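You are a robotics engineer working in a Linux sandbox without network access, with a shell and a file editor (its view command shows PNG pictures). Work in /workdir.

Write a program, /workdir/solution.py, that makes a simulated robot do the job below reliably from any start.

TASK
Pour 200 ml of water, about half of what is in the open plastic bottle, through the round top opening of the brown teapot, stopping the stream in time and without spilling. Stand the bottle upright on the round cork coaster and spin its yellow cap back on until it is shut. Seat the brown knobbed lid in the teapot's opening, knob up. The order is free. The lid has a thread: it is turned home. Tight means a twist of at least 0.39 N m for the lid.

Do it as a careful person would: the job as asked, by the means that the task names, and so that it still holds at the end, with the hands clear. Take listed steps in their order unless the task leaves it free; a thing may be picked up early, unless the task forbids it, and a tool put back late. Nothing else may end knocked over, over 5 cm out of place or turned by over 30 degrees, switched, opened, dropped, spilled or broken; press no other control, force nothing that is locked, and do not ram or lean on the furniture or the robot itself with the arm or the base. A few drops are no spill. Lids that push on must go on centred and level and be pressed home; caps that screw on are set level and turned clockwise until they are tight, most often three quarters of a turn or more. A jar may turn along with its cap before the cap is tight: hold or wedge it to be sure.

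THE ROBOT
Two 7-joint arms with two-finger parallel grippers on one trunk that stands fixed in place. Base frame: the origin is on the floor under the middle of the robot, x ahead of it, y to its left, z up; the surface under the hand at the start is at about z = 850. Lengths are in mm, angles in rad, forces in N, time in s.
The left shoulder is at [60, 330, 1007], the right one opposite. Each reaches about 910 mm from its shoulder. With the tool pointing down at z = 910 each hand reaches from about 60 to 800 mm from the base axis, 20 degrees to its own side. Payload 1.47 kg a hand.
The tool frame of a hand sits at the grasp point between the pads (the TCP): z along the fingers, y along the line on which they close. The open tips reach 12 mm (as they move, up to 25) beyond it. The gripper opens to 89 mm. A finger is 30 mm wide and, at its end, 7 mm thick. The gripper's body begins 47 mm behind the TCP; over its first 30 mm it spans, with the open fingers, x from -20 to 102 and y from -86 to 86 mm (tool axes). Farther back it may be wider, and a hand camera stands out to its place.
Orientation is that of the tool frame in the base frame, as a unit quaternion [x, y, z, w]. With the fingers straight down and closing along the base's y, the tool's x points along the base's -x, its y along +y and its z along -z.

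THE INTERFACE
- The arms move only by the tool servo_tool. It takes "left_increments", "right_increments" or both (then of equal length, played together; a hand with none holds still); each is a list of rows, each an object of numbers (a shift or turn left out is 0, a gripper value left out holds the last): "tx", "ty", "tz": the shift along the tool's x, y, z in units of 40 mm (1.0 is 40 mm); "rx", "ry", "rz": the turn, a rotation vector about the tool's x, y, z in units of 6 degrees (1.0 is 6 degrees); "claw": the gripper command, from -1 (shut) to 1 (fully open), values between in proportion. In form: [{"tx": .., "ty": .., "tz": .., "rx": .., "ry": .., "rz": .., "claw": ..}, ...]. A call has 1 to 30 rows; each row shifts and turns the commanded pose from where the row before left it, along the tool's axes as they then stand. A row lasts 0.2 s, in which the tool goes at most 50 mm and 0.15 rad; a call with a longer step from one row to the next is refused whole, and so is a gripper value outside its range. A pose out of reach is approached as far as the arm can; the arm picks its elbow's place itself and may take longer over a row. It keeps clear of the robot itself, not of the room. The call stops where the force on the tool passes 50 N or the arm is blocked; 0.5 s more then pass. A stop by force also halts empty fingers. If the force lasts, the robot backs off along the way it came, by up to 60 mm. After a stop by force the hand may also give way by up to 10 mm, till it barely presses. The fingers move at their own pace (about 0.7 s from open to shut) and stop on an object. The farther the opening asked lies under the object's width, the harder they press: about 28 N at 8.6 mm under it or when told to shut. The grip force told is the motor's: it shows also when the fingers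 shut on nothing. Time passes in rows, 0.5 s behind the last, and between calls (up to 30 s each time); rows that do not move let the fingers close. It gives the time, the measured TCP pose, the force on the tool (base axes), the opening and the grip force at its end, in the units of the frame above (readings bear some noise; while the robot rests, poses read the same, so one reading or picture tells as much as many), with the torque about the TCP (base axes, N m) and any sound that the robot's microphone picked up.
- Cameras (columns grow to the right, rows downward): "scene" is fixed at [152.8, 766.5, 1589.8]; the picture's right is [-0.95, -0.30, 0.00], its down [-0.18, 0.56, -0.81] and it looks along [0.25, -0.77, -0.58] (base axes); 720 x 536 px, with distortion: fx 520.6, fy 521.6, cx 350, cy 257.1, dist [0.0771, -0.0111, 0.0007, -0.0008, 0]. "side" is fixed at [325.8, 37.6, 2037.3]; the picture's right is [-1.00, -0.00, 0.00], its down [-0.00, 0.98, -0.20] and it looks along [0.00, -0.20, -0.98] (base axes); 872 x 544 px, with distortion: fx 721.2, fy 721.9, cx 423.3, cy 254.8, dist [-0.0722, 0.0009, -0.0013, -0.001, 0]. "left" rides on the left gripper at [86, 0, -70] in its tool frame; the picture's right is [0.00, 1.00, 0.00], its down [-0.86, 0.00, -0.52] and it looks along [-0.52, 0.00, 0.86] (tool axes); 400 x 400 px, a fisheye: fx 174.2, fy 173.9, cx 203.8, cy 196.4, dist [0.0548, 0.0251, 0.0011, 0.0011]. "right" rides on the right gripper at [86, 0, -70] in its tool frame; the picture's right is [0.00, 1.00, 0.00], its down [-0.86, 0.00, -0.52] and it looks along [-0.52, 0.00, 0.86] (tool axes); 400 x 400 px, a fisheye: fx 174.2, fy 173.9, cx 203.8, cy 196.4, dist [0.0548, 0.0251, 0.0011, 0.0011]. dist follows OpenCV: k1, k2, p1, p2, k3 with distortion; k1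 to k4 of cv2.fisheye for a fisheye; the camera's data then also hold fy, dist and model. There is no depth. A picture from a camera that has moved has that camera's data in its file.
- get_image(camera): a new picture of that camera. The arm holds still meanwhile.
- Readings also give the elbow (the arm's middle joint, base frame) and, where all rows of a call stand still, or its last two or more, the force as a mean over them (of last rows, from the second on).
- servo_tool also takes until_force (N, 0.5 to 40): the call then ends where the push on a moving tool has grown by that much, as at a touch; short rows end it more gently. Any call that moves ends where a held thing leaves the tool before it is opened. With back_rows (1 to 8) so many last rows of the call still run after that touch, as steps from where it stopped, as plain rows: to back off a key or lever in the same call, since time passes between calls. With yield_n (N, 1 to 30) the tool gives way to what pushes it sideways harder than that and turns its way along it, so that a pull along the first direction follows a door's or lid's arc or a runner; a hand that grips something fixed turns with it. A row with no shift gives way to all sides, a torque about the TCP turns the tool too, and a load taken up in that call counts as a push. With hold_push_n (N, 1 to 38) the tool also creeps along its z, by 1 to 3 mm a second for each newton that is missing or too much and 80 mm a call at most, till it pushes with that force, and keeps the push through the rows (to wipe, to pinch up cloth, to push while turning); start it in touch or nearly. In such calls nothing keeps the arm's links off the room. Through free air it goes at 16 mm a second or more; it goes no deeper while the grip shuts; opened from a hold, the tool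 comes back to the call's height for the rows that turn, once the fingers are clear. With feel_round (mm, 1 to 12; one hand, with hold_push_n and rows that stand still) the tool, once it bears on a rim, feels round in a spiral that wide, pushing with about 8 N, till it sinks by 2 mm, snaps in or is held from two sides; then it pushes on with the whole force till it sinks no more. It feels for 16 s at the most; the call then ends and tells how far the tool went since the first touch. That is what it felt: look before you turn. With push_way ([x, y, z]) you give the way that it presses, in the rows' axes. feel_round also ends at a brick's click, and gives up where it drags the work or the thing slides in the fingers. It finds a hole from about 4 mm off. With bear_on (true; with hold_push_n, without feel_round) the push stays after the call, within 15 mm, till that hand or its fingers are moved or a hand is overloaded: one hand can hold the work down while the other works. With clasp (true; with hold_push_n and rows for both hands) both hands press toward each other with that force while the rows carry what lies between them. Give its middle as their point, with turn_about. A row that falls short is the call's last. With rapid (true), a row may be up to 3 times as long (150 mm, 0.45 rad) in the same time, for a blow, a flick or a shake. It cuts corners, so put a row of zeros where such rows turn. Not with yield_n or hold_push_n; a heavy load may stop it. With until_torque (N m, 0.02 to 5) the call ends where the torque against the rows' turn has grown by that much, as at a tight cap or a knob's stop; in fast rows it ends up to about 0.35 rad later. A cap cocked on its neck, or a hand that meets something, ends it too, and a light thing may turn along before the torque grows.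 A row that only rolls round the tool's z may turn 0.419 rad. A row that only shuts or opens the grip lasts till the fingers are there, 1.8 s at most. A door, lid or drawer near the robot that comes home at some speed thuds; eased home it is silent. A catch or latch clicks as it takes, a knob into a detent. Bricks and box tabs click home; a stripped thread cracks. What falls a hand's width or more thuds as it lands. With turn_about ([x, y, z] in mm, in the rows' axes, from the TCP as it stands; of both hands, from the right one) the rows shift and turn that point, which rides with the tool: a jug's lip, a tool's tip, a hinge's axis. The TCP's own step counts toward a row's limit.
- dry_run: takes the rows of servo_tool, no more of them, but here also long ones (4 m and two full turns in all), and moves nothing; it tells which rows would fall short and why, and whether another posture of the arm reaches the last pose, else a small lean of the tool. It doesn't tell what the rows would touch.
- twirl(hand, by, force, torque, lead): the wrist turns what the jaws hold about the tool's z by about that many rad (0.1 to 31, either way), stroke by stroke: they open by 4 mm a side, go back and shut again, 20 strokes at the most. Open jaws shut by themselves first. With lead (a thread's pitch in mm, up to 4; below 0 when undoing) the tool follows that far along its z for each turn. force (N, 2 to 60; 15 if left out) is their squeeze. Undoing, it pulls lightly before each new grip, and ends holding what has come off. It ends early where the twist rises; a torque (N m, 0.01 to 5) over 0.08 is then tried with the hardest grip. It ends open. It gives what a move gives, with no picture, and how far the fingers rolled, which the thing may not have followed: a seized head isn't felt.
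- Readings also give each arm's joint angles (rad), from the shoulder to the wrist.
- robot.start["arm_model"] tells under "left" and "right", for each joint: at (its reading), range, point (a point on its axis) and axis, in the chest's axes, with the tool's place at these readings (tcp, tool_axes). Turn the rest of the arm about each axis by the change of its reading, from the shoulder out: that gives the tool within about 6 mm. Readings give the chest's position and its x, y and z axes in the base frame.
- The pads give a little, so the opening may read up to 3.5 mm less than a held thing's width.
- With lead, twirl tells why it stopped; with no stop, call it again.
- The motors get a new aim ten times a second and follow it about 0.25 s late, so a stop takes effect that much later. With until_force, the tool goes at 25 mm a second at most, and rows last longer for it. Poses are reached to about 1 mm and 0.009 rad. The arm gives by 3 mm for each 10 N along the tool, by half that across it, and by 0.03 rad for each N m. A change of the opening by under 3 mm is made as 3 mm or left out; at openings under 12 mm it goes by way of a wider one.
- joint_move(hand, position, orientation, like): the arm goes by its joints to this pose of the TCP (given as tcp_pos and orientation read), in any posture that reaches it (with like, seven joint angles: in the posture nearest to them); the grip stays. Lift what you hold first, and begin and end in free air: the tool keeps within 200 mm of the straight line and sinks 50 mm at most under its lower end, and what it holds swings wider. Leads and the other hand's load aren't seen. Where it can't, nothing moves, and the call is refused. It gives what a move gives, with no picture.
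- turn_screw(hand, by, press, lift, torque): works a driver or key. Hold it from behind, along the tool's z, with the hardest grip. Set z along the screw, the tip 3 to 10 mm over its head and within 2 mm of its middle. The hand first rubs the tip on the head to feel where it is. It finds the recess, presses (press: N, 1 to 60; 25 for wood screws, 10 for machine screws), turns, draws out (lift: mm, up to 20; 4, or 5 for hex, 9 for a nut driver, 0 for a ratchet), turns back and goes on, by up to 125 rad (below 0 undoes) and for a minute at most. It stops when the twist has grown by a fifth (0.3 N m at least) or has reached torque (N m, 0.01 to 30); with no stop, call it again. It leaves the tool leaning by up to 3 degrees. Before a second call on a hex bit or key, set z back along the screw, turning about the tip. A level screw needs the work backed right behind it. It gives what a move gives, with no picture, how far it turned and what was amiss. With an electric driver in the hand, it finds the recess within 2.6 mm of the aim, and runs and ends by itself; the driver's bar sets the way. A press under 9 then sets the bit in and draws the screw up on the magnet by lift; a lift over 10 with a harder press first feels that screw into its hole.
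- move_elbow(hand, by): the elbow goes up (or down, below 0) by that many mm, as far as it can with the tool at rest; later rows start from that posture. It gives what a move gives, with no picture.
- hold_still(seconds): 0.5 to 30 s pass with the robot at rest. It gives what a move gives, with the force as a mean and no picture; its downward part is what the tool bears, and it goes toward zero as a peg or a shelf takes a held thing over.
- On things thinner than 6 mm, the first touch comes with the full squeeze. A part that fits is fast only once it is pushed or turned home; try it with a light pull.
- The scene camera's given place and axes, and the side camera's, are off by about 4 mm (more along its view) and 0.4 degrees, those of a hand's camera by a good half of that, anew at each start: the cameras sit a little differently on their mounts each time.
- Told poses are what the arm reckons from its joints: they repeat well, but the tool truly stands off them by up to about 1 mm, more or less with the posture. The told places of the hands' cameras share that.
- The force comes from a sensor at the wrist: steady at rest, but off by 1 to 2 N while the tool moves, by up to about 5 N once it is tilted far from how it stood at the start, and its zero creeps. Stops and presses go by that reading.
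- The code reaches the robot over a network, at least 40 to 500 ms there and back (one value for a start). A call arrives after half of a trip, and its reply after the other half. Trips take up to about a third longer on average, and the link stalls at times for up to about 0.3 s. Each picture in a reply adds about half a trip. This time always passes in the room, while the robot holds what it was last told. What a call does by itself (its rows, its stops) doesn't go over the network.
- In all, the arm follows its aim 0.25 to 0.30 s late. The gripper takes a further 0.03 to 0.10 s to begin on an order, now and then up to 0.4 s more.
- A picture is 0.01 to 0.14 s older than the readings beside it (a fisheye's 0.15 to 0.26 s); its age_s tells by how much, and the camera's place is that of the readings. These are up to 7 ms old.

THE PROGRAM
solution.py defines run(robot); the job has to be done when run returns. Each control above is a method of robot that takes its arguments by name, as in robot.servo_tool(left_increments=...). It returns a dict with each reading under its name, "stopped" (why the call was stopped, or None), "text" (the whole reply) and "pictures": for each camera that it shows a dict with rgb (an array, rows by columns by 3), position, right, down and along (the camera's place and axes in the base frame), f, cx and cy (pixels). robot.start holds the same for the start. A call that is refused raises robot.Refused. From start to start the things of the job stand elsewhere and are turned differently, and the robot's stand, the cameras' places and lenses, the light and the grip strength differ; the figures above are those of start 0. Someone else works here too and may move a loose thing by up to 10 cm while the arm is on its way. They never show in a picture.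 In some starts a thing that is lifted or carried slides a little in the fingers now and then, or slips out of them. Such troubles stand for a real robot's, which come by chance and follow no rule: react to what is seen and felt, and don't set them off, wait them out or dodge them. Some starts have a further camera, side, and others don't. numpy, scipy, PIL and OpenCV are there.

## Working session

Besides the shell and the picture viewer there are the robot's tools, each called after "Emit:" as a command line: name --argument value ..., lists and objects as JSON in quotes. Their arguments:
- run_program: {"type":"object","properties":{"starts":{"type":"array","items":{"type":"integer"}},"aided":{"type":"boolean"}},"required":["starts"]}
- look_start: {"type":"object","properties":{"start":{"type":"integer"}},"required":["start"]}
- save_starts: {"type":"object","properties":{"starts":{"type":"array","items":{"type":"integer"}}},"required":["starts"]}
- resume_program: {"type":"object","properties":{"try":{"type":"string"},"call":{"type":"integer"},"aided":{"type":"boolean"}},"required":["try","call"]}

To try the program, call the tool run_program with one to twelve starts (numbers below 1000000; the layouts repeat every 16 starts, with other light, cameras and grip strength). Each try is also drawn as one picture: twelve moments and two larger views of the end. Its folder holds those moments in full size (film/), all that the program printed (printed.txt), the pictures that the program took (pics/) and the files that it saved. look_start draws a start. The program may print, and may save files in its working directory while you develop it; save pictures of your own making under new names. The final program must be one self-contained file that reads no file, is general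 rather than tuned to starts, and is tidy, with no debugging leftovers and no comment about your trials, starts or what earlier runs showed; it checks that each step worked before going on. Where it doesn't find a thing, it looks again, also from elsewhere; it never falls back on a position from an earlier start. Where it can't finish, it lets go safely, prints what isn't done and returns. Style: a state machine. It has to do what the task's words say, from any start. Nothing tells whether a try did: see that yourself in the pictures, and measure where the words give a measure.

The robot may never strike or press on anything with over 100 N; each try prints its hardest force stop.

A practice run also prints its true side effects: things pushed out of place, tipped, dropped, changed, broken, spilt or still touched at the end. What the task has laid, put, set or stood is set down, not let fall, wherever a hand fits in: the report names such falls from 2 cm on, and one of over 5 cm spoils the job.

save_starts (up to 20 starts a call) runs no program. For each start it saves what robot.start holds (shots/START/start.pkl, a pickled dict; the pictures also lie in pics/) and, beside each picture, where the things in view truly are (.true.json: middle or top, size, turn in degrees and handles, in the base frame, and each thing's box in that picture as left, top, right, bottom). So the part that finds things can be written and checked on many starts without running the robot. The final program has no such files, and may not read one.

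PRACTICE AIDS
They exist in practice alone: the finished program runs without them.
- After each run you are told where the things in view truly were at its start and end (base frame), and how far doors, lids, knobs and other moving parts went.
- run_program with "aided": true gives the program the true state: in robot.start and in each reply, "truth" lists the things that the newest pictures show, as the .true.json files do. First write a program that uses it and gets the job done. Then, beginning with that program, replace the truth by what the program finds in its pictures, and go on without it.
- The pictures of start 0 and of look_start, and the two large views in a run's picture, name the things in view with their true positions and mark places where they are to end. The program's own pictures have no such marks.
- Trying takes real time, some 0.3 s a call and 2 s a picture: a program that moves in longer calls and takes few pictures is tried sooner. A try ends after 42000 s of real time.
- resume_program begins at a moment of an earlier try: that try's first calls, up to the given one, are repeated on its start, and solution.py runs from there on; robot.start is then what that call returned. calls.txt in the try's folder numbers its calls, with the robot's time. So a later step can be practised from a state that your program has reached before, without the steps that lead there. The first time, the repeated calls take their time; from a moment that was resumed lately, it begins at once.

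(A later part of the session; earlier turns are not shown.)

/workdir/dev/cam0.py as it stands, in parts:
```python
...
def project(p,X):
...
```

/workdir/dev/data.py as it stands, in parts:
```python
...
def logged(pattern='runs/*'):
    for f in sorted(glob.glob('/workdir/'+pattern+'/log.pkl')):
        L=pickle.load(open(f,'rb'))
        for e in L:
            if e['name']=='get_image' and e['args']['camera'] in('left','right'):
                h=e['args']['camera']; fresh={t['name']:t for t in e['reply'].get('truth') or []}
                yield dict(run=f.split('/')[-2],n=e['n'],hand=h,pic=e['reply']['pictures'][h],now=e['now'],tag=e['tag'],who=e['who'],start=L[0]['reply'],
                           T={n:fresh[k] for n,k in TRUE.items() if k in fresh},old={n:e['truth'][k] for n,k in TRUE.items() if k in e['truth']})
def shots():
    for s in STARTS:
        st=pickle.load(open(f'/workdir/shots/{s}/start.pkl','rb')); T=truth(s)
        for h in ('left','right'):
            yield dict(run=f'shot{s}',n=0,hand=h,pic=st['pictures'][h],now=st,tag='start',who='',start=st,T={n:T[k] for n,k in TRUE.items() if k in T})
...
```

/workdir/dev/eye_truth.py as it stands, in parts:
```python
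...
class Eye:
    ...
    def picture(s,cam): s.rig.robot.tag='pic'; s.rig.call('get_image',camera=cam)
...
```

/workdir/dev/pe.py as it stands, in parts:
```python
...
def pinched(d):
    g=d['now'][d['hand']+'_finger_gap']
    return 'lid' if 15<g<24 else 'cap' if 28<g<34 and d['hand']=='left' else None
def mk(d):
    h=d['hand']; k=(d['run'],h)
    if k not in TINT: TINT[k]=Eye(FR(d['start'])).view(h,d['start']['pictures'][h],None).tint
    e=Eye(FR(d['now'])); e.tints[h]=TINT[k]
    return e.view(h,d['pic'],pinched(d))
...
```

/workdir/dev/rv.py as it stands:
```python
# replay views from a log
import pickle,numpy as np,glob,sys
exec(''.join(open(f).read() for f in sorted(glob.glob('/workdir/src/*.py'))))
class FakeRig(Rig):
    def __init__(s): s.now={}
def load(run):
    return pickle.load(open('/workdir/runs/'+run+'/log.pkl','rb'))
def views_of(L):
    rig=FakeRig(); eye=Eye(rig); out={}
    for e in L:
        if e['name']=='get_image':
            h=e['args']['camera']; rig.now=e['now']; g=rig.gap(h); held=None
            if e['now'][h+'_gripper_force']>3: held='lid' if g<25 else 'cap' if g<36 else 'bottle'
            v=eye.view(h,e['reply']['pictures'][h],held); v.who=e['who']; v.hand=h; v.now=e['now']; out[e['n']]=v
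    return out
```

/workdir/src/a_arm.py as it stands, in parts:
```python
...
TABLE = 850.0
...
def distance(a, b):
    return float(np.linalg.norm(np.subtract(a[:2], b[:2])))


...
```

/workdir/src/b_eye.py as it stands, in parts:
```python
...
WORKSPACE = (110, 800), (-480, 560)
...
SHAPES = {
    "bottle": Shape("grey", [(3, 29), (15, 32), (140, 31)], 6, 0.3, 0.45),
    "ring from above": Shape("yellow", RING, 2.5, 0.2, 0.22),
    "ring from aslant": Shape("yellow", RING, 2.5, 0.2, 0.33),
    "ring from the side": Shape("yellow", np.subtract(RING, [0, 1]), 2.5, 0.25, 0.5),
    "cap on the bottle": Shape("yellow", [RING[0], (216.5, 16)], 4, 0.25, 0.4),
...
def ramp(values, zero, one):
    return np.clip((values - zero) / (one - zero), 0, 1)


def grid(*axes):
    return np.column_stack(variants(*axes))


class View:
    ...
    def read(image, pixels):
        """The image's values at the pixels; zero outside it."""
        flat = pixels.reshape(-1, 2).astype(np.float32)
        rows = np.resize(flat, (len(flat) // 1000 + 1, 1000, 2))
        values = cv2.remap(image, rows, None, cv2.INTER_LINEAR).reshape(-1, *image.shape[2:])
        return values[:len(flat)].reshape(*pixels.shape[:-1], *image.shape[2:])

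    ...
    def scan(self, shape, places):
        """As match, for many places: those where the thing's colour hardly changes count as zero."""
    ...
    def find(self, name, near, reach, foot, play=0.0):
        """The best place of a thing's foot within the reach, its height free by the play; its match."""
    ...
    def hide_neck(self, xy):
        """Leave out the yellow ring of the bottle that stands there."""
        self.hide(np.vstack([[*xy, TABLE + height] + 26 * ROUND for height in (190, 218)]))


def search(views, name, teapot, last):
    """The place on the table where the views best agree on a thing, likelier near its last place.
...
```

Emit:
run_program --starts '[100,101,102,103,104,105,106,107,108,109,110,111]' --aided true

```text
start 100: the program ran to its end; ended at 16 s after 10 calls; force stops 0; side effects: none; picture: runs/017_start100/film.png
truly, at the start (base frame, mm): water bottle middle [228.0, -94.0, 956.0], turned -94.0 degrees; teapot middle [509.0, -216.0, 909.0], turned 86.0 degrees; coaster middle [302.0, 409.0, 853.0], turned -156.0 degrees; teapot lid middle [361.0, -233.0, 870.0], turned -72.0 degrees; rubber stamp middle [530.0, 100.0, 889.0], turned -80.0 degrees; lid middle [330.0, -50.0, 856.0], turned -90.0 degrees; ink pad middle [580.0, 250.0, 858.0], turned -90.0 degrees; stapled receipt bundle middle [391.0, -430.0, 865.0], turned -95.0 degrees; binder clip middle [650.0, 70.0, 858.0], turned -60.0 degrees; front blue clip middle [276.0, -493.0, 905.0], turned to 160.0 degrees (shut 0.0, open 160.0)
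truly, at the end (base frame, mm): water bottle middle [228.0, -94.0, 956.0], turned -94.0 degrees; teapot middle [509.0, -216.0, 909.0], turned 86.0 degrees; coaster middle [302.0, 409.0, 853.0], turned -156.0 degrees; teapot lid middle [361.0, -233.0, 870.0], turned -72.0 degrees; front blue clip middle [276.0, -493.0, 905.0], turned to 160.0 degrees (shut 0.0, open 160.0); clear plastic box middle [388.0, -497.0, 891.0], turned -92.0 degrees
truly, parts that move: front blue clip turns from 0 (shut) to 160 (open) degrees: 160 at the start, 160 to 160 on the way, 160 at the end
no way left (420, -40)

start 101: the program ran to its end; ended at 18 s after 10 calls; force stops 0; side effects: none; picture: runs/017_start101/film.png
truly, at the start (base frame, mm): water bottle middle [184.0, 67.0, 956.0], turned 13.0 degrees; teapot middle [623.0, -327.0, 909.0], turned -90.0 degrees; coaster middle [283.0, 195.0, 853.0], turned 29.0 degrees; teapot lid middle [267.0, -339.0, 870.0], turned 8.0 degrees; rubber stamp middle [480.0, 50.0, 889.0], turned -80.0 degrees; binder clip middle [600.0, 20.0, 858.0], turned -60.0 degrees; printer feed button middle [707.0, 220.0, 937.0], slid to -0.0 (shut 0.0, open 3.0); pen middle [670.0, 90.0, 855.0], turned -20.0 degrees; voucher card middle [618.0, -100.0, 850.0], turned -87.0 degrees; ink pad middle [530.0, 200.0, 858.0], turned -90.0 degrees; calculator middle [750.0, -40.0, 860.0], turned -82.0 degrees; lid middle [280.0, -100.0, 856.0], turned -90.0 degrees; receipt printer middle [805.0, 260.0, 908.0], turned -90.0 degrees; printer lid middle [842.0, 260.0, 960.0], turned to -0.0 degrees (shut 0.0, open 95.0); stapled receipt bundle middle [341.0, -480.0, 865.0], turned -95.0 degrees; front blue clip middle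 [226.0, -543.0, 905.0], turned to 160.0 degrees (shut 0.0, open 160.0)
truly, at the end (base frame, mm): water bottle middle [184.0, 67.0, 956.0], turned 13.0 degrees; teapot middle [623.0, -327.0, 909.0], turned -90.0 degrees; coaster middle [283.0, 195.0, 853.0], turned 29.0 degrees; teapot lid middle [267.0, -339.0, 870.0], turned 8.0 degrees; front blue clip middle [226.0, -543.0, 905.0], turned to 160.0 degrees (shut 0.0, open 160.0); clear plastic box middle [338.0, -547.0, 891.0], turned -92.0 degrees; back blue clip middle [450.0, -551.0, 905.0], turned to 160.0 degrees (shut 0.0, open 160.0); stapled receipt bundle middle [341.0, -480.0, 865.0], turned -95.0 degrees
truly, parts that move: printer feed button slides from 0 (shut) to 3 (open) mm: -0 at the start, -0 to -0 on the way, -0 at the end; printer lid turns from 0 (shut) to 95 (open) degrees: -0 at the start, -0 to -0 on the way, -0 at the end; front blue clip turns from 0 (shut) to 160 (open) degrees: 160 at the start, 160 to 160 on the way, 160 at the end; back blue clip turns from 0 (shut) to 160 (open) degrees: 160 at the start, 160 to 160 on the way, 160 at the end
no way left (420, -40)

start 102: the program ran to its end; ended at 14 s after 10 calls; force stops 0; side effects: none; picture: runs/017_start102/film.png
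truly, at the start (base frame, mm): water bottle middle [268.0, 100.0, 956.0], turned -171.0 degrees; teapot middle [687.0, -234.0, 909.0], turned 176.0 degrees; coaster middle [256.0, 236.0, 853.0], turned -26.0 degrees; teapot lid middle [367.0, -213.0, 870.0], turned -83.0 degrees; lid middle [330.0, -50.0, 856.0], turned -90.0 degrees; stapled receipt bundle middle [391.0, -430.0, 865.0], turned -95.0 degrees
truly, at the end (base frame, mm): water bottle middle [268.0, 100.0, 956.0], turned -171.0 degrees; teapot middle [687.0, -234.0, 909.0], turned 176.0 degrees; coaster middle [256.0, 236.0, 853.0], turned -26.0 degrees; teapot lid middle [367.0, -213.0, 870.0], turned -83.0 degrees; front blue clip middle [276.0, -493.0, 905.0], turned to 160.0 degrees (shut 0.0, open 160.0); clear plastic box middle [388.0, -497.0, 891.0], turned -92.0 degrees
truly, parts that move: front blue clip turns from 0 (shut) to 160 (open) degrees: 160 at the start, 160 to 160 on the way, 160 at the end
no way left (420, -40)

start 103: the program ran to its end; ended at 15 s after 10 calls; force stops 0; side effects: none; picture: runs/017_start103/film.png
truly, at the start (base frame, mm): water bottle middle [347.0, 101.0, 956.0], turned -60.0 degrees; teapot middle [471.0, -179.0, 909.0], turned -108.0 degrees; coaster middle [203.0, 336.0, 853.0], turned 108.0 degrees; teapot lid middle [206.0, -71.0, 870.0], turned 179.0 degrees; lid middle [280.0, -50.0, 856.0], turned -90.0 degrees; rubber stamp middle [480.0, 100.0, 889.0], turned -80.0 degrees
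truly, at the end (base frame, mm): water bottle middle [347.0, 101.0, 956.0], turned -60.0 degrees; teapot middle [471.0, -179.0, 909.0], turned -108.0 degrees; coaster middle [203.0, 336.0, 853.0], turned 108.0 degrees; teapot lid middle [206.0, -71.0, 870.0], turned 179.0 degrees; front blue clip middle [226.0, -493.0, 905.0], turned to 160.0 degrees (shut 0.0, open 160.0); clear plastic box middle [338.0, -497.0, 891.0], turned -92.0 degrees; back blue clip middle [450.0, -501.0, 905.0], turned to 160.0 degrees (shut 0.0, open 160.0); stapled receipt bundle middle [341.0, -430.0, 865.0], turned -95.0 degrees
truly, parts that move: front blue clip turns from 0 (shut) to 160 (open) degrees: 160 at the start, 160 to 160 on the way, 160 at the end; back blue clip turns from 0 (shut) to 160 (open) degrees: 160 at the start, 160 to 160 on the way, 160 at the end
no way left (420, -40)

start 104: the program ran to its end; ended at 17 s after 10 calls; force stops 0; side effects: none; picture: runs/017_start104/film.png
truly, at the start (base frame, mm): water bottle middle [235.0, -123.0, 956.0], turned 170.0 degrees; teapot middle [651.0, -317.0, 909.0], turned 140.0 degrees; coaster middle [392.0, 100.0, 853.0], turned -145.0 degrees; teapot lid middle [433.0, -55.0, 870.0], turned -179.0 degrees; rubber stamp middle [530.0, 50.0, 889.0], turned -80.0 degrees; lid middle [330.0, -100.0, 856.0], turned -90.0 degrees; binder clip middle [650.0, 20.0, 858.0], turned -60.0 degrees; ink pad middle [580.0, 200.0, 858.0], turned -90.0 degrees; voucher card middle [668.0, -100.0, 850.0], turned -87.0 degrees; stapled receipt bundle middle [391.0, -480.0, 865.0], turned -95.0 degrees; front blue clip middle [276.0, -543.0, 905.0], turned to 160.0 degrees (shut 0.0, open 160.0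)
truly, at the end (base frame, mm): water bottle middle [235.0, -123.0, 956.0], turned 170.0 degrees; teapot middle [651.0, -317.0, 909.0], turned 140.0 degrees; coaster middle [392.0, 100.0, 853.0], turned -145.0 degrees; teapot lid middle [433.0, -55.0, 870.0], turned -179.0 degrees; front blue clip middle [276.0, -543.0, 905.0], turned to 160.0 degrees (shut 0.0, open 160.0); clear plastic box middle [388.0, -547.0, 891.0], turned -92.0 degrees; stapled receipt bundle middle [391.0, -480.0, 865.0], turned -95.0 degrees
truly, parts that move: front blue clip turns from 0 (shut) to 160 (open) degrees: 160 at the start, 160 to 160 on the way, 160 at the end
no way left (420, -40)

start 105: the program ran to its end; ended at 15 s after 10 calls; force stops 0; side effects: none; picture: runs/017_start105/film.png
truly, at the start (base frame, mm): water bottle middle [336.0, 24.0, 956.0], turned 116.0 degrees; teapot middle [493.0, -181.0, 909.0], turned -94.0 degrees; coaster middle [315.0, 209.0, 853.0], turned -65.0 degrees; teapot lid middle [195.0, -245.0, 870.0], turned -83.0 degrees; rubber stamp middle [480.0, 100.0, 889.0], turned -80.0 degrees; lid middle [280.0, -50.0, 856.0], turned -90.0 degrees; binder clip middle [600.0, 70.0, 858.0], turned -60.0 degrees; ink pad middle [530.0, 250.0, 858.0], turned -90.0 degrees; voucher card middle [618.0, -50.0, 850.0], turned -87.0 degrees
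truly, at the end (base frame, mm): water bottle middle [336.0, 24.0, 956.0], turned 116.0 degrees; teapot middle [493.0, -181.0, 909.0], turned -94.0 degrees; coaster middle [315.0, 209.0, 853.0], turned -65.0 degrees; teapot lid middle [195.0, -245.0, 870.0], turned -83.0 degrees; front blue clip middle [226.0, -493.0, 905.0], turned to 160.0 degrees (shut 0.0, open 160.0); clear plastic box middle [338.0, -497.0, 891.0], turned -92.0 degrees; back blue clip middle [450.0, -501.0, 905.0], turned to 160.0 degrees (shut 0.0, open 160.0); stapled receipt bundle middle [341.0, -430.0, 865.0], turned -95.0 degrees
truly, parts that move: front blue clip turns from 0 (shut) to 160 (open) degrees: 160 at the start, 160 to 160 on the way, 160 at the end; back blue clip turns from 0 (shut) to 160 (open) degrees: 160 at the start, 160 to 160 on the way, 160 at the end
no way left (420, -40)

start 106: the program ran to its end; ended at 16 s after 10 calls; force stops 0; side effects: none; picture: runs/017_start106/film.png
truly, at the start (base frame, mm): water bottle middle [199.0, 225.0, 956.0], turned 166.0 degrees; teapot middle [539.0, -192.0, 909.0], turned 178.0 degrees; coaster middle [341.0, 153.0, 853.0], turned 49.0 degrees; teapot lid middle [339.0, -184.0, 870.0], turned 29.0 degrees; lid middle [280.0, -50.0, 856.0], turned -90.0 degrees; rubber stamp middle [480.0, 100.0, 889.0], turned -80.0 degrees; voucher card middle [618.0, -50.0, 850.0], turned -87.0 degrees; binder clip middle [600.0, 70.0, 858.0], turned -60.0 degrees
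truly, at the end (base frame, mm): water bottle middle [199.0, 225.0, 956.0], turned 166.0 degrees; teapot middle [539.0, -192.0, 909.0], turned 178.0 degrees; coaster middle [341.0, 153.0, 853.0], turned 49.0 degrees; teapot lid middle [339.0, -184.0, 870.0], turned 29.0 degrees; front blue clip middle [226.0, -493.0, 905.0], turned to 160.0 degrees (shut 0.0, open 160.0); clear plastic box middle [338.0, -497.0, 891.0], turned -92.0 degrees; back blue clip middle [450.0, -501.0, 905.0], turned to 160.0 degrees (shut 0.0, open 160.0); stapled receipt bundle middle [341.0, -430.0, 865.0], turned -95.0 degrees
truly, parts that move: front blue clip turns from 0 (shut) to 160 (open) degrees: 160 at the start, 160 to 160 on the way, 160 at the end; back blue clip turns from 0 (shut) to 160 (open) degrees: 160 at the start, 160 to 160 on the way, 160 at the end
no way left (420, -40)

start 107: the program ran to its end; ended at 17 s after 10 calls; force stops 0; side effects: none; picture: runs/017_start107/film.png
truly, at the start (base frame, mm): water bottle middle [290.0, 105.0, 956.0], turned 55.0 degrees; teapot middle [425.0, -155.0, 909.0], turned 99.0 degrees; coaster middle [199.0, 230.0, 853.0], turned -27.0 degrees; teapot lid middle [213.0, -156.0, 870.0], turned 40.0 degrees; lid middle [280.0, 0.0, 856.0], turned -90.0 degrees; rubber stamp middle [480.0, 150.0, 889.0], turned -80.0 degrees; ink pad middle [530.0, 300.0, 858.0], turned -90.0 degrees; stapled receipt bundle middle [341.0, -380.0, 865.0], turned -95.0 degrees
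truly, at the end (base frame, mm): water bottle middle [290.0, 105.0, 956.0], turned 55.0 degrees; teapot middle [425.0, -155.0, 909.0], turned 99.0 degrees; coaster middle [199.0, 230.0, 853.0], turned -27.0 degrees; teapot lid middle [213.0, -156.0, 870.0], turned 40.0 degrees; front blue clip middle [226.0, -443.0, 905.0], turned to 160.0 degrees (shut 0.0, open 160.0); clear plastic box middle [338.0, -447.0, 891.0], turned -92.0 degrees; back blue clip middle [450.0, -451.0, 905.0], turned to 160.0 degrees (shut 0.0, open 160.0); rubber stamp middle [480.0, 150.0, 889.0], turned -80.0 degrees
truly, parts that move: front blue clip turns from 0 (shut) to 160 (open) degrees: 160 at the start, 160 to 160 on the way, 160 at the end; back blue clip turns from 0 (shut) to 160 (open) degrees: 160 at the start, 160 to 160 on the way, 160 at the end
no way left (420, -40)

start 108: the program ran to its end; ended at 14 s after 10 calls; force stops 0; side effects: none; picture: runs/017_start108/film.png
truly, at the start (base frame, mm): water bottle middle [496.0, -10.0, 956.0], turned -6.0 degrees; teapot middle [661.0, -180.0, 909.0], turned 2.0 degrees; coaster middle [381.0, 287.0, 853.0], turned 174.0 degrees; teapot lid middle [259.0, -188.0, 870.0], turned -79.0 degrees; rubber stamp middle [530.0, 100.0, 889.0], turned -80.0 degrees; lid middle [330.0, -50.0, 856.0], turned -90.0 degrees; ink pad middle [580.0, 250.0, 858.0], turned -90.0 degrees; binder clip middle [650.0, 70.0, 858.0], turned -60.0 degrees
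truly, at the end (base frame, mm): water bottle middle [496.0, -10.0, 956.0], turned -6.0 degrees; teapot middle [661.0, -180.0, 909.0], turned 2.0 degrees; coaster middle [381.0, 287.0, 853.0], turned 174.0 degrees; teapot lid middle [259.0, -188.0, 870.0], turned -79.0 degrees; front blue clip middle [276.0, -493.0, 905.0], turned to 160.0 degrees (shut 0.0, open 160.0); clear plastic box middle [388.0, -497.0, 891.0], turned -92.0 degrees
truly, parts that move: front blue clip turns from 0 (shut) to 160 (open) degrees: 160 at the start, 160 to 160 on the way, 160 at the end
no way left (420, -40)

start 109: the program ran to its end; ended at 16 s after 10 calls; force stops 0; side effects: none; picture: runs/017_start109/film.png
truly, at the start (base frame, mm): water bottle middle [376.0, -83.0, 956.0], turned -166.0 degrees; teapot middle [593.0, -244.0, 909.0], turned -162.0 degrees; coaster middle [348.0, 208.0, 853.0], turned 111.0 degrees; teapot lid middle [233.0, -197.0, 870.0], turned 173.0 degrees; lid middle [280.0, -50.0, 856.0], turned -90.0 degrees; rubber stamp middle [480.0, 100.0, 889.0], turned -80.0 degrees; binder clip middle [600.0, 70.0, 858.0], turned -60.0 degrees; ink pad middle [530.0, 250.0, 858.0], turned -90.0 degrees; front blue clip middle [226.0, -493.0, 905.0], turned to 160.0 degrees (shut 0.0, open 160.0); stapled receipt bundle middle [341.0, -430.0, 865.0], turned -95.0 degrees
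truly, at the end (base frame, mm): water bottle middle [376.0, -83.0, 956.0], turned -166.0 degrees; teapot middle [593.0, -244.0, 909.0], turned -162.0 degrees; coaster middle [348.0, 208.0, 853.0], turned 111.0 degrees; teapot lid middle [233.0, -197.0, 870.0], turned 173.0 degrees; front blue clip middle [226.0, -493.0, 905.0], turned to 160.0 degrees (shut 0.0, open 160.0); clear plastic box middle [338.0, -497.0, 891.0], turned -92.0 degrees; back blue clip middle [450.0, -501.0, 905.0], turned to 160.0 degrees (shut 0.0, open 160.0); stapled receipt bundle middle [341.0, -430.0, 865.0], turned -95.0 degrees
truly, parts that move: front blue clip turns from 0 (shut) to 160 (open) degrees: 160 at the start, 160 to 160 on the way, 160 at the end; back blue clip turns from 0 (shut) to 160 (open) degrees: 160 at the start, 160 to 160 on the way, 160 at the end
no way left (420, -40)

start 110: the program ran to its end; ended at 17 s after 10 calls; force stops 0; side effects: none; picture: runs/017_start110/film.png
truly, at the start (base frame, mm): water bottle middle [291.0, 78.0, 956.0], turned 11.0 degrees; teapot middle [417.0, -186.0, 909.0], turned 97.0 degrees; coaster middle [254.0, 392.0, 853.0], turned 20.0 degrees; teapot lid middle [272.0, -257.0, 870.0], turned 96.0 degrees; rubber stamp middle [480.0, 100.0, 889.0], turned -80.0 degrees; lid middle [280.0, -50.0, 856.0], turned -90.0 degrees; ink pad middle [530.0, 250.0, 858.0], turned -90.0 degrees; stapled receipt bundle middle [341.0, -430.0, 865.0], turned -95.0 degrees; binder clip middle [600.0, 70.0, 858.0], turned -60.0 degrees
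truly, at the end (base frame, mm): water bottle middle [291.0, 78.0, 956.0], turned 11.0 degrees; teapot middle [417.0, -186.0, 909.0], turned 97.0 degrees; coaster middle [254.0, 392.0, 853.0], turned 20.0 degrees; teapot lid middle [272.0, -257.0, 870.0], turned 96.0 degrees; front blue clip middle [226.0, -493.0, 905.0], turned to 160.0 degrees (shut 0.0, open 160.0); clear plastic box middle [338.0, -497.0, 891.0], turned -92.0 degrees; back blue clip middle [450.0, -501.0, 905.0], turned to 160.0 degrees (shut 0.0, open 160.0); stapled receipt bundle middle [341.0, -430.0, 865.0], turned -95.0 degrees
truly, parts that move: front blue clip turns from 0 (shut) to 160 (open) degrees: 160 at the start, 160 to 160 on the way, 160 at the end; back blue clip turns from 0 (shut) to 160 (open) degrees: 160 at the start, 160 to 160 on the way, 160 at the end
no way left (420, -40)

start 111: the program ran to its end; ended at 16 s after 10 calls; force stops 0; side effects: none; picture: runs/017_start111/film.png
truly, at the start (base frame, mm): water bottle middle [378.0, -2.0, 956.0], turned -94.0 degrees; teapot middle [624.0, -252.0, 909.0], turned 23.0 degrees; coaster middle [253.0, 302.0, 853.0], turned 139.0 degrees; teapot lid middle [285.0, -251.0, 870.0], turned -6.0 degrees; lid middle [280.0, -50.0, 856.0], turned -90.0 degrees; rubber stamp middle [480.0, 100.0, 889.0], turned -80.0 degrees; binder clip middle [600.0, 70.0, 858.0], turned -60.0 degrees; ink pad middle [530.0, 250.0, 858.0], turned -90.0 degrees; stapled receipt bundle middle [341.0, -430.0, 865.0], turned -95.0 degrees; front blue clip middle [226.0, -493.0, 905.0], turned to 160.0 degrees (shut 0.0, open 160.0)
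truly, at the end (base frame, mm): water bottle middle [378.0, -2.0, 956.0], turned -94.0 degrees; teapot middle [624.0, -252.0, 909.0], turned 23.0 degrees; coaster middle [253.0, 302.0, 853.0], turned 139.0 degrees; teapot lid middle [285.0, -251.0, 870.0], turned -6.0 degrees; front blue clip middle [226.0, -493.0, 905.0], turned to 160.0 degrees (shut 0.0, open 160.0); clear plastic box middle [338.0, -497.0, 891.0], turned -92.0 degrees; back blue clip middle [450.0, -501.0, 905.0], turned to 160.0 degrees (shut 0.0, open 160.0); stapled receipt bundle middle [341.0, -430.0, 865.0], turned -95.0 degrees
truly, parts that move: front blue clip turns from 0 (shut) to 160 (open) degrees: 160 at the start, 160 to 160 on the way, 160 at the end; back blue clip turns from 0 (shut) to 160 (open) degrees: 160 at the start, 160 to 160 on the way, 160 at the end
no way left (420, -40)
```

```bash
cd /workdir && cat > dev/q2.py <<'E'
exec(open('/workdir/dev/rv.py').read())
TRUE={'bottle':'water bottle','teapot':'teapot','lid':'teapot lid','cap':'lid','coaster':'coaster'}
xs, ys = (np.arange(low, high, 4.0) for low, high in WORKSPACE); places = grid(xs, ys, [TABLE])
D={}
for s in range(100,112):
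    L=load('017_start%d'%s); V=list(views_of(L).values()); T={n:np.array(L[-1]['truth'][k]['centre'][:2]) for n,k in TRUE.items()}
    C={}
    for k in ('bottle','ring from above','lid','coaster','cap'):
        if k=='cap':
            for v in V: v.hide_neck(T['bottle'])
        C[k]=np.array([v.scan(SHAPES[k],places) for v in V],np.float32)
    D[s]=(T,C)
pickle.dump((D,places,len(xs)),open('/tmp/q2.pkl','wb'))
E
time OMP_NUM_THREADS=1 python3 dev/q2.py
cat > dev/q3.py <<'E'
import pickle,numpy as np,cv2
D,places,nx=pickle.load(open('/tmp/q2.pkl','rb'))
def dil(m,k=3): return np.maximum(cv2.dilate(m.reshape(nx,-1),np.ones((k,k))),0).ravel()
for name in ('bottle','cap','lid','coaster'):
  print(name)
  for s,(T,C) in D.items():
    d=np.linalg.norm(places[:,:2]-T[name],axis=1); far=(d>64)&(np.linalg.norm(places[:,:2]-T['teapot'],axis=1)>85)
    o='%d '%s+' '.join('%.2f'%c[d<12].max() for c in C[name])
    if name=='bottle': o+=' ring '+' '.join('%.2f'%c[d<12].max() for c in C['ring from above'])
    for k in (3,5):
        ch=np.array([dil(c,k) for c in C[name]])
        if name=='bottle': ch=ch*(1+np.array([dil(c,k) for c in C['ring from above']]))
        o+=' |'
        for n in (3,4,5,6):
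            c=np.sort(ch[:n],0); t=c[-1]+.5*c[:-1].sum(0); o+=' %.2f'%(t[far].max()/t[d<20].max())
    print(o)
E
python3 dev/q3.py
```

```text
bottle
100 0.51 0.29 0.00 0.10 0.64 0.67 ring 0.59 0.47 0.00 0.42 0.35 0.45 | 0.51 0.60 0.51 0.38 | 0.56 0.73 0.51 0.39
101 0.00 0.68 0.51 0.00 0.47 0.00 ring 0.00 0.59 0.42 0.44 0.00 0.58 | 0.32 0.45 0.47 0.56 | 0.37 0.49 0.49 0.55
102 0.25 0.78 0.73 0.38 0.00 0.00 ring 0.30 0.40 0.29 0.36 0.00 0.32 | 0.35 0.39 0.44 0.47 | 0.36 0.40 0.47 0.51
103 0.06 0.58 0.77 0.30 0.00 0.48 ring 0.38 0.34 0.39 0.38 0.00 0.32 | 0.45 0.52 0.58 0.59 | 0.44 0.52 0.58 0.59
104 0.22 0.28 0.00 0.00 0.50 0.54 ring 0.60 0.47 0.00 0.29 0.52 0.48 | 1.06 1.33 0.83 0.61 | 1.03 1.32 0.88 0.65
105 0.60 0.70 0.78 0.19 0.79 0.55 ring 0.04 0.20 0.31 0.29 0.00 0.45 | 0.38 0.41 0.41 0.41 | 0.38 0.40 0.39 0.39
106 0.14 0.67 0.57 0.62 0.00 0.00 ring 0.43 0.00 0.41 0.00 0.00 0.29 | 0.56 0.57 0.59 0.72 | 0.56 0.57 0.63 0.76
107 0.59 0.76 0.76 0.00 0.00 0.54 ring 0.05 0.40 0.35 0.31 0.00 0.16 | 0.34 0.34 0.38 0.42 | 0.35 0.39 0.44 0.45
108 0.60 0.64 0.81 0.56 0.68 0.70 ring 0.13 0.38 0.00 0.50 0.00 0.61 | 0.45 0.37 0.32 0.30 | 0.43 0.38 0.33 0.30
109 0.66 0.54 0.82 0.26 0.85 0.80 ring 0.66 0.37 0.00 0.41 0.22 0.36 | 0.31 0.38 0.30 0.28 | 0.32 0.38 0.32 0.30
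110 0.55 0.78 0.81 0.00 0.00 0.44 ring 0.06 0.35 0.40 0.39 0.00 0.34 | 0.35 0.43 0.47 0.46 | 0.37 0.44 0.48 0.46
111 0.43 0.78 0.82 0.32 0.84 0.72 ring 0.58 0.40 0.00 0.31 0.00 0.47 | 0.28 0.31 0.30 0.30 | 0.30 0.33 0.32 0.35
cap
100 0.82 0.85 0.00 0.48 0.65 0.71 | 0.44 0.45 0.52 0.49 | 0.46 0.46 0.54 0.51
101 0.68 0.60 0.00 0.56 0.66 0.47 | 0.66 0.52 0.53 0.47 | 0.76 0.59 0.57 0.54
102 0.70 0.66 0.80 0.61 0.00 0.74 | 0.49 0.48 0.52 0.49 | 0.49 0.48 0.53 0.49
103 0.71 0.58 0.66 0.50 0.80 0.71 | 0.46 0.45 0.45 0.42 | 0.46 0.45 0.47 0.45
104 0.85 0.85 0.68 0.48 0.76 0.64 | 0.36 0.39 0.36 0.36 | 0.36 0.39 0.43 0.41
105 0.80 0.76 0.80 0.59 0.72 0.68 | 0.37 0.40 0.40 0.40 | 0.41 0.39 0.41 0.40
106 0.72 0.56 0.00 0.54 0.82 0.73 | 0.68 0.59 0.58 0.54 | 0.69 0.64 0.62 0.58
107 0.56 0.52 0.00 0.22 0.00 0.55 | 0.92 0.93 0.99 0.88 | 0.94 0.94 1.02 0.93
108 0.50 0.53 0.00 0.46 0.00 0.49 | 0.80 0.72 0.91 0.82 | 0.84 0.72 0.91 0.82
109 0.80 0.85 0.78 0.56 0.63 0.63 | 0.38 0.39 0.43 0.42 | 0.41 0.41 0.44 0.42
110 0.75 0.56 0.00 0.49 0.81 0.78 | 0.54 0.54 0.51 0.47 | 0.54 0.54 0.55 0.51
111 0.84 0.86 0.68 0.63 0.73 0.79 | 0.46 0.40 0.36 0.34 | 0.47 0.40 0.40 0.39
lid
100 0.78 0.82 0.00 0.81 0.76 0.77 | 0.51 0.49 0.53 0.45 | 0.53 0.51 0.62 0.54
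101 0.06 0.78 0.00 0.70 0.81 0.76 | 0.80 0.67 0.61 0.49 | 0.80 0.69 0.62 0.50
102 0.79 0.83 0.80 0.81 0.81 0.77 | 0.43 0.45 0.54 0.48 | 0.43 0.45 0.54 0.48
103 0.80 0.80 0.00 0.83 0.77 0.80 | 0.53 0.47 0.64 0.59 | 0.55 0.49 0.65 0.59
104 0.80 0.79 0.76 0.78 0.80 0.81 | 0.49 0.48 0.47 0.44 | 0.49 0.48 0.47 0.44
105 0.78 0.82 0.00 0.81 0.81 0.74 | 0.57 0.54 0.70 0.65 | 0.57 0.54 0.71 0.67
106 0.79 0.81 0.00 0.79 0.77 0.77 | 0.53 0.52 0.67 0.57 | 0.56 0.52 0.68 0.61
107 0.78 0.81 0.79 0.80 0.80 0.74 | 0.43 0.47 0.46 0.45 | 0.43 0.47 0.46 0.45
108 0.75 0.82 0.00 0.82 0.81 0.73 | 0.49 0.49 0.48 0.41 | 0.51 0.51 0.52 0.47
109 0.79 0.79 0.00 0.79 0.79 0.72 | 0.67 0.62 0.64 0.56 | 0.67 0.62 0.71 0.66
110 0.76 0.82 0.00 0.79 0.81 0.74 | 0.55 0.53 0.69 0.64 | 0.55 0.53 0.69 0.64
111 0.78 0.82 0.08 0.83 0.80 0.75 | 0.65 0.61 0.70 0.65 | 0.65 0.61 0.71 0.66
coaster
100 0.83 0.82 0.81 0.82 0.00 0.83 | 0.35 0.41 0.52 0.49 | 0.36 0.41 0.51 0.49
101 0.82 0.82 0.80 0.77 0.00 0.81 | 0.31 0.31 0.39 0.35 | 0.33 0.32 0.39 0.37
102 0.78 0.48 0.79 0.62 0.00 0.81 | 0.57 0.53 0.64 0.64 | 0.57 0.54 0.65 0.65
103 0.83 0.81 0.82 0.37 0.48 0.83 | 0.32 0.46 0.49 0.47 | 0.34 0.46 0.50 0.48
104 0.80 0.80 0.81 0.66 0.71 0.79 | 0.54 0.63 0.61 0.61 | 0.54 0.63 0.62 0.62
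105 0.80 0.81 0.81 0.82 0.42 0.81 | 0.36 0.37 0.38 0.38 | 0.37 0.38 0.39 0.39
106 0.80 0.83 0.83 0.81 0.00 0.82 | 0.35 0.34 0.45 0.46 | 0.35 0.34 0.46 0.47
107 0.81 0.78 0.81 0.60 0.72 0.80 | 0.54 0.61 0.59 0.60 | 0.54 0.61 0.61 0.61
108 0.81 0.83 0.82 0.80 0.00 0.80 | 0.37 0.39 0.43 0.41 | 0.38 0.39 0.43 0.41
109 0.82 0.83 0.82 0.83 0.82 0.81 | 0.33 0.32 0.31 0.32 | 0.33 0.34 0.33 0.34
110 0.83 0.82 0.82 0.06 0.00 0.83 | 0.31 0.39 0.61 0.56 | 0.33 0.41 0.63 0.58
111 0.84 0.84 0.82 0.83 0.64 0.81 | 0.34 0.35 0.36 0.37 | 0.35 0.35 0.36 0.37
real	1m10.110s
user	1m10.115s
sys	0m4.511s
```

```bash
cd /workdir && cat > dev/q4.py <<'E'
exec(open('/workdir/dev/rv.py').read())
D,places,nx=pickle.load(open('/tmp/q2.pkl','rb'))
def dil(m,k=3): return np.maximum(cv2.dilate(m.reshape(nx,-1),np.ones((k,k))),0).ravel()
rows=[]
for s in (107,108):
    T,C=D[s]; V=list(views_of(load('017_start%d'%s)).values())
    d=np.linalg.norm(places[:,:2]-T['cap'],axis=1); far=(d>32)&(np.linalg.norm(places[:,:2]-T['teapot'],axis=1)>85)
    c=np.sort([dil(c) for c in C['cap']],0); t=c[-1]+.5*c[:-1].sum(0); r=places[far][t[far].argmax()]; print(s,T['cap'],'rival',r)
    ims=[]
    for i in (0,5):
        v=V[i]; im=v.picture['rgb'].copy(); y=np.repeat((255*v.colours['yellow']).astype(np.uint8)[...,None],3,2)
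        p=v.project(np.append(T['cap'],860)).astype(int); print(' view',i,'cap rgb',im[p[1],p[0]],'tint',np.exp(v.tint).round()-6,'yellow',v.colours['yellow'][p[1],p[0]],v.find('cap',T['cap'],12,850))
        for a in (im,y):
            cv2.circle(a,tuple(v.project(r).astype(int).tolist()),14,(255,0,0),1); cv2.circle(a,tuple(p.tolist()),14,(0,255,0),1); ims.append(a)
    rows.append(np.hstack(ims))
cv2.imwrite('v/a.png',np.vstack(rows)[...,::-1])
E
OMP_NUM_THREADS=1 python3 dev/q4.py
```

```text
107 [280.   0.] rival [498. 136. 850.]
 view 0 cap rgb [234 170  35] tint [58. 42. 20.] yellow 0.67800266 (array([277.188,   7.812, 850.   ]), np.float64(0.5885944660246573))
 view 5 cap rgb [255 195  48] tint [58. 42. 20.] yellow 0.58442134 (array([279.375,  11.375, 850.   ]), np.float64(0.48752430327263674))
108 [330. -50.] rival [490. 224. 850.]
 view 0 cap rgb [252 196  47] tint [62. 49. 25.] yellow 0.6386472 (array([327.188, -49.688, 850.   ]), np.float64(0.5360508743434499))
 view 5 cap rgb [227 178  41] tint [62. 49. 25.] yellow 0.6371865 (array([333.75 , -44.688, 850.   ]), np.float64(0.49850672245061883))
```

View /workdir/v/a.png

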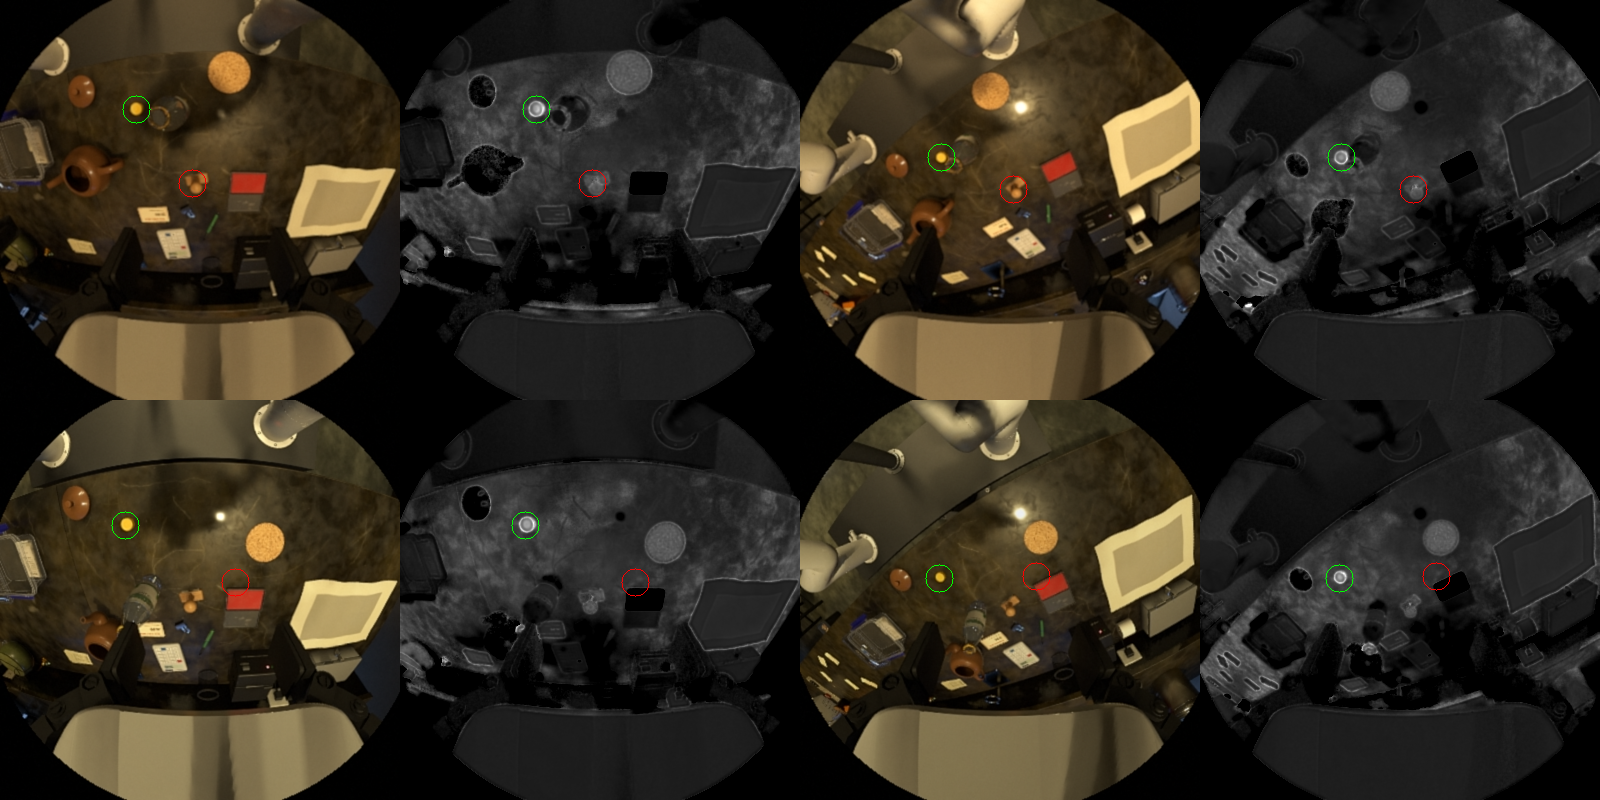

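```bash
cd /workdir && cat > dev/q5.py <<'E'
exec(open('/workdir/dev/pe.py').read())
import itertools
# cap views: start pictures, lookouts and close looks
items=[]
for d in itertools.chain(shots(),logged('runs/01[0127]*')):
    if 'cap' not in d['T'] or d['T']['cap']['centre'][2]>860 or pinched(d)=='cap': continue
    v=mk(d); t=np.array(d['T']['cap']['centre'][:2],float)
    if v.read(v.open,v.project(np.append(t,850)+SHAPES['cap'].points)).mean()<.9: continue
    lev=np.log(cv2.GaussianBlur(d['pic']['rgb'].astype(np.float32),(0,0),.55)+6)-v.tint
    b=d.get('old',d['T']).get('bottle')
    if b: v.hide_neck(b['centre'][:2])
    items.append((d['run'],d['n'],v,lev[...,1],t,np.linalg.norm(v.origin-np.append(t,850))))
print(len(items))
xs, ys = (np.arange(low, high, 4.0) for low, high in WORKSPACE); places = grid(xs, ys, [TABLE])
for lo,hi,faint in ((-9,-8,.2),(0,.9,.3),(0.3,1.2,.3),(0,1.4,.4)):
    SHAPES['cap'].colour='gold'; SHAPES['cap'].faint=faint; R=[]
    for i,(run,n,v,g,t,dist) in enumerate(items):
        v.colours['gold']=v.colours['yellow']*ramp(g,lo,hi)
        p,m=v.find('cap',t+3,14,850); r=np.nan
        if dist>300 and i%4==0:
            s=v.scan(SHAPES['cap'],places); r=s[np.linalg.norm(places[:,:2]-t,axis=1)>32].max()
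        R.append((dist,m,distance(p,t),r))
    R=np.array(R)
    for nm,k in (('far',R[:,0]>300),('close',R[:,0]<=300)):
        print(lo,hi,faint,nm,k.sum(),'match',np.percentile(R[k,1],[0,2,10,50]).round(2),'err',np.percentile(R[k,2],[50,90,98]).round(1),'rival',np.nanpercentile(R[k,3],[50,90,100]).round(2) if nm=='far' else '')
E
time OMP_NUM_THREADS=1 python3 dev/q5.py
```

```text
270
-9 -8 0.2 far 222 match [-0.01  0.    0.46  0.73] err [ 5.8 13.2 19.3] rival [0.4  0.52 0.65]
-9 -8 0.2 close 48 match [0.84 0.86 0.87 0.91] err [ 2.6  7.3 14.1] rival 
0 0.9 0.3 far 222 match [-0.    0.    0.38  0.68] err [ 3.8 14.2 18.7] rival [0.48 0.53 0.56]
0 0.9 0.3 close 48 match [0.08 0.36 0.54 0.75] err [ 2.5  9.9 13.1] rival 
0.3 1.2 0.3 far 222 match [0.   0.   0.22 0.56] err [ 3.9 14.1 17.5] rival [0.34 0.4  0.42]
0.3 1.2 0.3 close 48 match [0.01 0.12 0.24 0.57] err [ 2.8 10.7 19.8] rival 
0 1.4 0.4 far 222 match [-0.    0.    0.25  0.45] err [ 3.7 13.7 18.7] rival [0.27 0.3  0.36]
0 1.4 0.4 close 48 match [0.04 0.21 0.31 0.56] err [ 2.6  9.2 19.8] rival 
real	0m58.982s
user	0m56.770s
sys	0m4.674s
```

```bash
cd /workdir && cat > dev/q6.py <<'E'
exec(open('/workdir/dev/rv.py').read())
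D,places,nx=pickle.load(open('/tmp/q2.pkl','rb'))
def dil(m,k=3): return np.maximum(cv2.dilate(m.reshape(nx,-1),np.ones((k,k))),0).ravel()
VV={}
for s in D:
    V=list(views_of(load('017_start%d'%s)).values())[:4]
    for v in V: v.hide_neck(D[s][0]['bottle']); v.lev=np.log(cv2.GaussianBlur(v.picture['rgb'].astype(np.float32),(0,0),.55)+6)-v.tint
    VV[s]=V
def local(v):
    g=v.lev[...,1]; return g-cv2.medianBlur(np.clip(128+40*g,0,255).astype(np.uint8),61).astype(np.float32)/40+3.2
def yel(v): r,g,b=np.moveaxis(v.lev,2,0); return (r+g)/2-b
opts={'plain':(lambda v:v.colours['yellow'],.2),'plain.5':(lambda v:v.colours['yellow'],.5),'mild':(lambda v:v.colours['yellow']*ramp(v.lev[...,1],-.8,1.2),.3),
 'sq':(lambda v:ramp(v.colours['yellow'],.3,.65),.5),
 'sq*bright':(lambda v:ramp(v.colours['yellow'],.3,.65)*ramp(v.lev[...,1],-.5,.9),.5),
 'sq*local':(lambda v:ramp(v.colours['yellow'],.3,.65)*ramp(local(v),0,1),.5)}
for k,(f,faint) in opts.items():
    SHAPES['cap'].colour='gold'; SHAPES['cap'].faint=faint; o=[];E=[];M=[]
    for s,V in VV.items():
        T=D[s][0]
        for v in V: v.colours['gold']=f(v).astype(np.float32)
        xy,m,r=search(V[:3],'cap',T['teapot'],None); o.append(r); E.append(distance(xy,T['cap'])); M.append(m)
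    print(k,'riv',np.round(o,2),'err',np.round(E),'match',np.round(min(M),2))
E
time OMP_NUM_THREADS=1 python3 dev/q6.py
```

```text
plain riv [0.44 0.66 0.49 0.46 0.37 0.37 0.68 0.92 0.8  0.38 0.54 0.46] err [3. 6. 6. 5. 5. 4. 4. 5. 1. 3. 6. 4.] match 0.53
plain.5 riv [0.32 0.57 0.41 0.38 0.3  0.29 0.65 0.8  0.72 0.28 0.44 0.35] err [3. 7. 5. 5. 5. 4. 5. 7. 2. 1. 6. 4.] match 0.32
mild riv [0.39 0.45 0.36 0.33 0.3  0.36 0.45 0.48 0.52 0.34 0.39 0.32] err [3. 6. 3. 4. 2. 2. 2. 4. 3. 2. 7. 1.] match 0.65
sq riv [0.34 0.44 0.35 0.38 0.39 0.32 0.58 0.97 0.7  0.33 0.47 0.31] err [2. 8. 6. 7. 2. 3. 4. 7. 9. 2. 7. 2.] match 0.51
sq*bright riv [0.24 0.23 0.23 0.23 0.26 0.2  0.3  0.4  0.28 0.17 0.32 0.19] err [3. 8. 4. 4. 2. 2. 3. 5. 4. 2. 9. 1.] match 0.56
sq*local riv [0.26 0.29 0.16 0.2  0.14 0.17 0.21 0.25 0.29 0.15 0.34 0.2 ] err [4. 9. 3. 3. 2. 3. 3. 4. 4. 3. 7. 2.] match 0.48
real	0m42.006s
user	0m41.584s
sys	0m2.844s
```

```bash
cd /workdir && sed -i 's/((-9,-8,.2),(0,.9,.3),(0.3,1.2,.3),(0,1.4,.4))/((-9,-8,.2),(-.8,1.2,.3),(-1.2,1.2,.3))/' dev/q5.py && cat >> dev/q5.py <<'E'
    print([(items[i][0][4:],items[i][1],round(R[i,0]),round(R[i,1],2),round(R[i,2],1)) for i in np.flatnonzero((R[:,0]<=300)&((R[:,2]>5)|(R[:,1]<.6)))])
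E
OMP_NUM_THREADS=1 python3 dev/q5.py | sed 's/np.float64//g'
```

```text
270
-9 -8 0.2 far 222 match [-0.01  0.    0.46  0.73] err [ 5.8 13.2 19.3] rival [0.4  0.52 0.65]
-9 -8 0.2 close 48 match [0.84 0.86 0.87 0.91] err [ 2.6  7.3 14.1] rival 
[('start0', 121, 202, (0.9), (5.3)), ('start4', 130, 289, (0.9), (7.2)), ('start4', 142, 245, (0.91), (5.3)), ('start4', 144, 216, (0.91), (7.1)), ('start4', 148, 196, (0.9), (9.0)), ('start4', 150, 206, (0.91), (7.1)), ('start6', 127, 208, (0.91), (7.5)), ('start7', 77, 288, (0.86), (14.5)), ('start7', 84, 287, (0.86), (13.4)), ('start7', 91, 288, (0.84), (14.1)), ('start7', 167, 208, (0.94), (6.1)), ('start7', 169, 154, (0.95), (6.4))]
-0.8 1.2 0.3 far 222 match [-0.    0.    0.38  0.68] err [ 4.  15.2 20.1] rival [0.31 0.38 0.43]
-0.8 1.2 0.3 close 48 match [0.39 0.55 0.67 0.77] err [ 2.4  8.9 13.3] rival 
[('start0', 121, 202, (0.85), (5.1)), ('start1', 157, 209, (0.56), (1.8)), ('start4', 130, 289, (0.76), (8.7)), ('start4', 134, 244, (0.72), (6.8)), ('start4', 142, 245, (0.78), (6.6)), ('start4', 144, 216, (0.76), (8.0)), ('start4', 148, 196, (0.72), (9.5)), ('start4', 150, 206, (0.74), (8.3)), ('start6', 127, 208, (0.79), (9.9)), ('start7', 77, 288, (0.68), (13.8)), ('start7', 84, 287, (0.68), (13.1)), ('start7', 91, 288, (0.66), (13.2)), ('start7', 169, 154, (0.77), (6.0)), ('start8', 159, 154, (0.39), (1.9))]
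-1.2 1.2 0.3 far 222 match [-0.    0.    0.37  0.67] err [ 4.2 14.8 19.8] rival [0.28 0.36 0.41]
-1.2 1.2 0.3 close 48 match [0.49 0.61 0.69 0.79] err [ 2.4  8.7 13.5] rival 
[('start0', 121, 202, (0.84), (5.1)), ('start4', 130, 289, (0.77), (8.6)), ('start4', 134, 244, (0.75), (6.1)), ('start4', 142, 245, (0.79), (6.3)), ('start4', 144, 216, (0.78), (8.0)), ('start4', 148, 196, (0.74), (9.5)), ('start4', 150, 206, (0.76), (8.3)), ('start6', 127, 208, (0.79), (8.7)), ('start7', 77, 288, (0.7), (13.8)), ('start7', 84, 287, (0.7), (13.1)), ('start7', 91, 288, (0.68), (13.5)), ('start7', 167, 208, (0.86), (5.2)), ('start7', 169, 154, (0.81), (6.4)), ('start8', 159, 154, (0.49), (2.0))]
```

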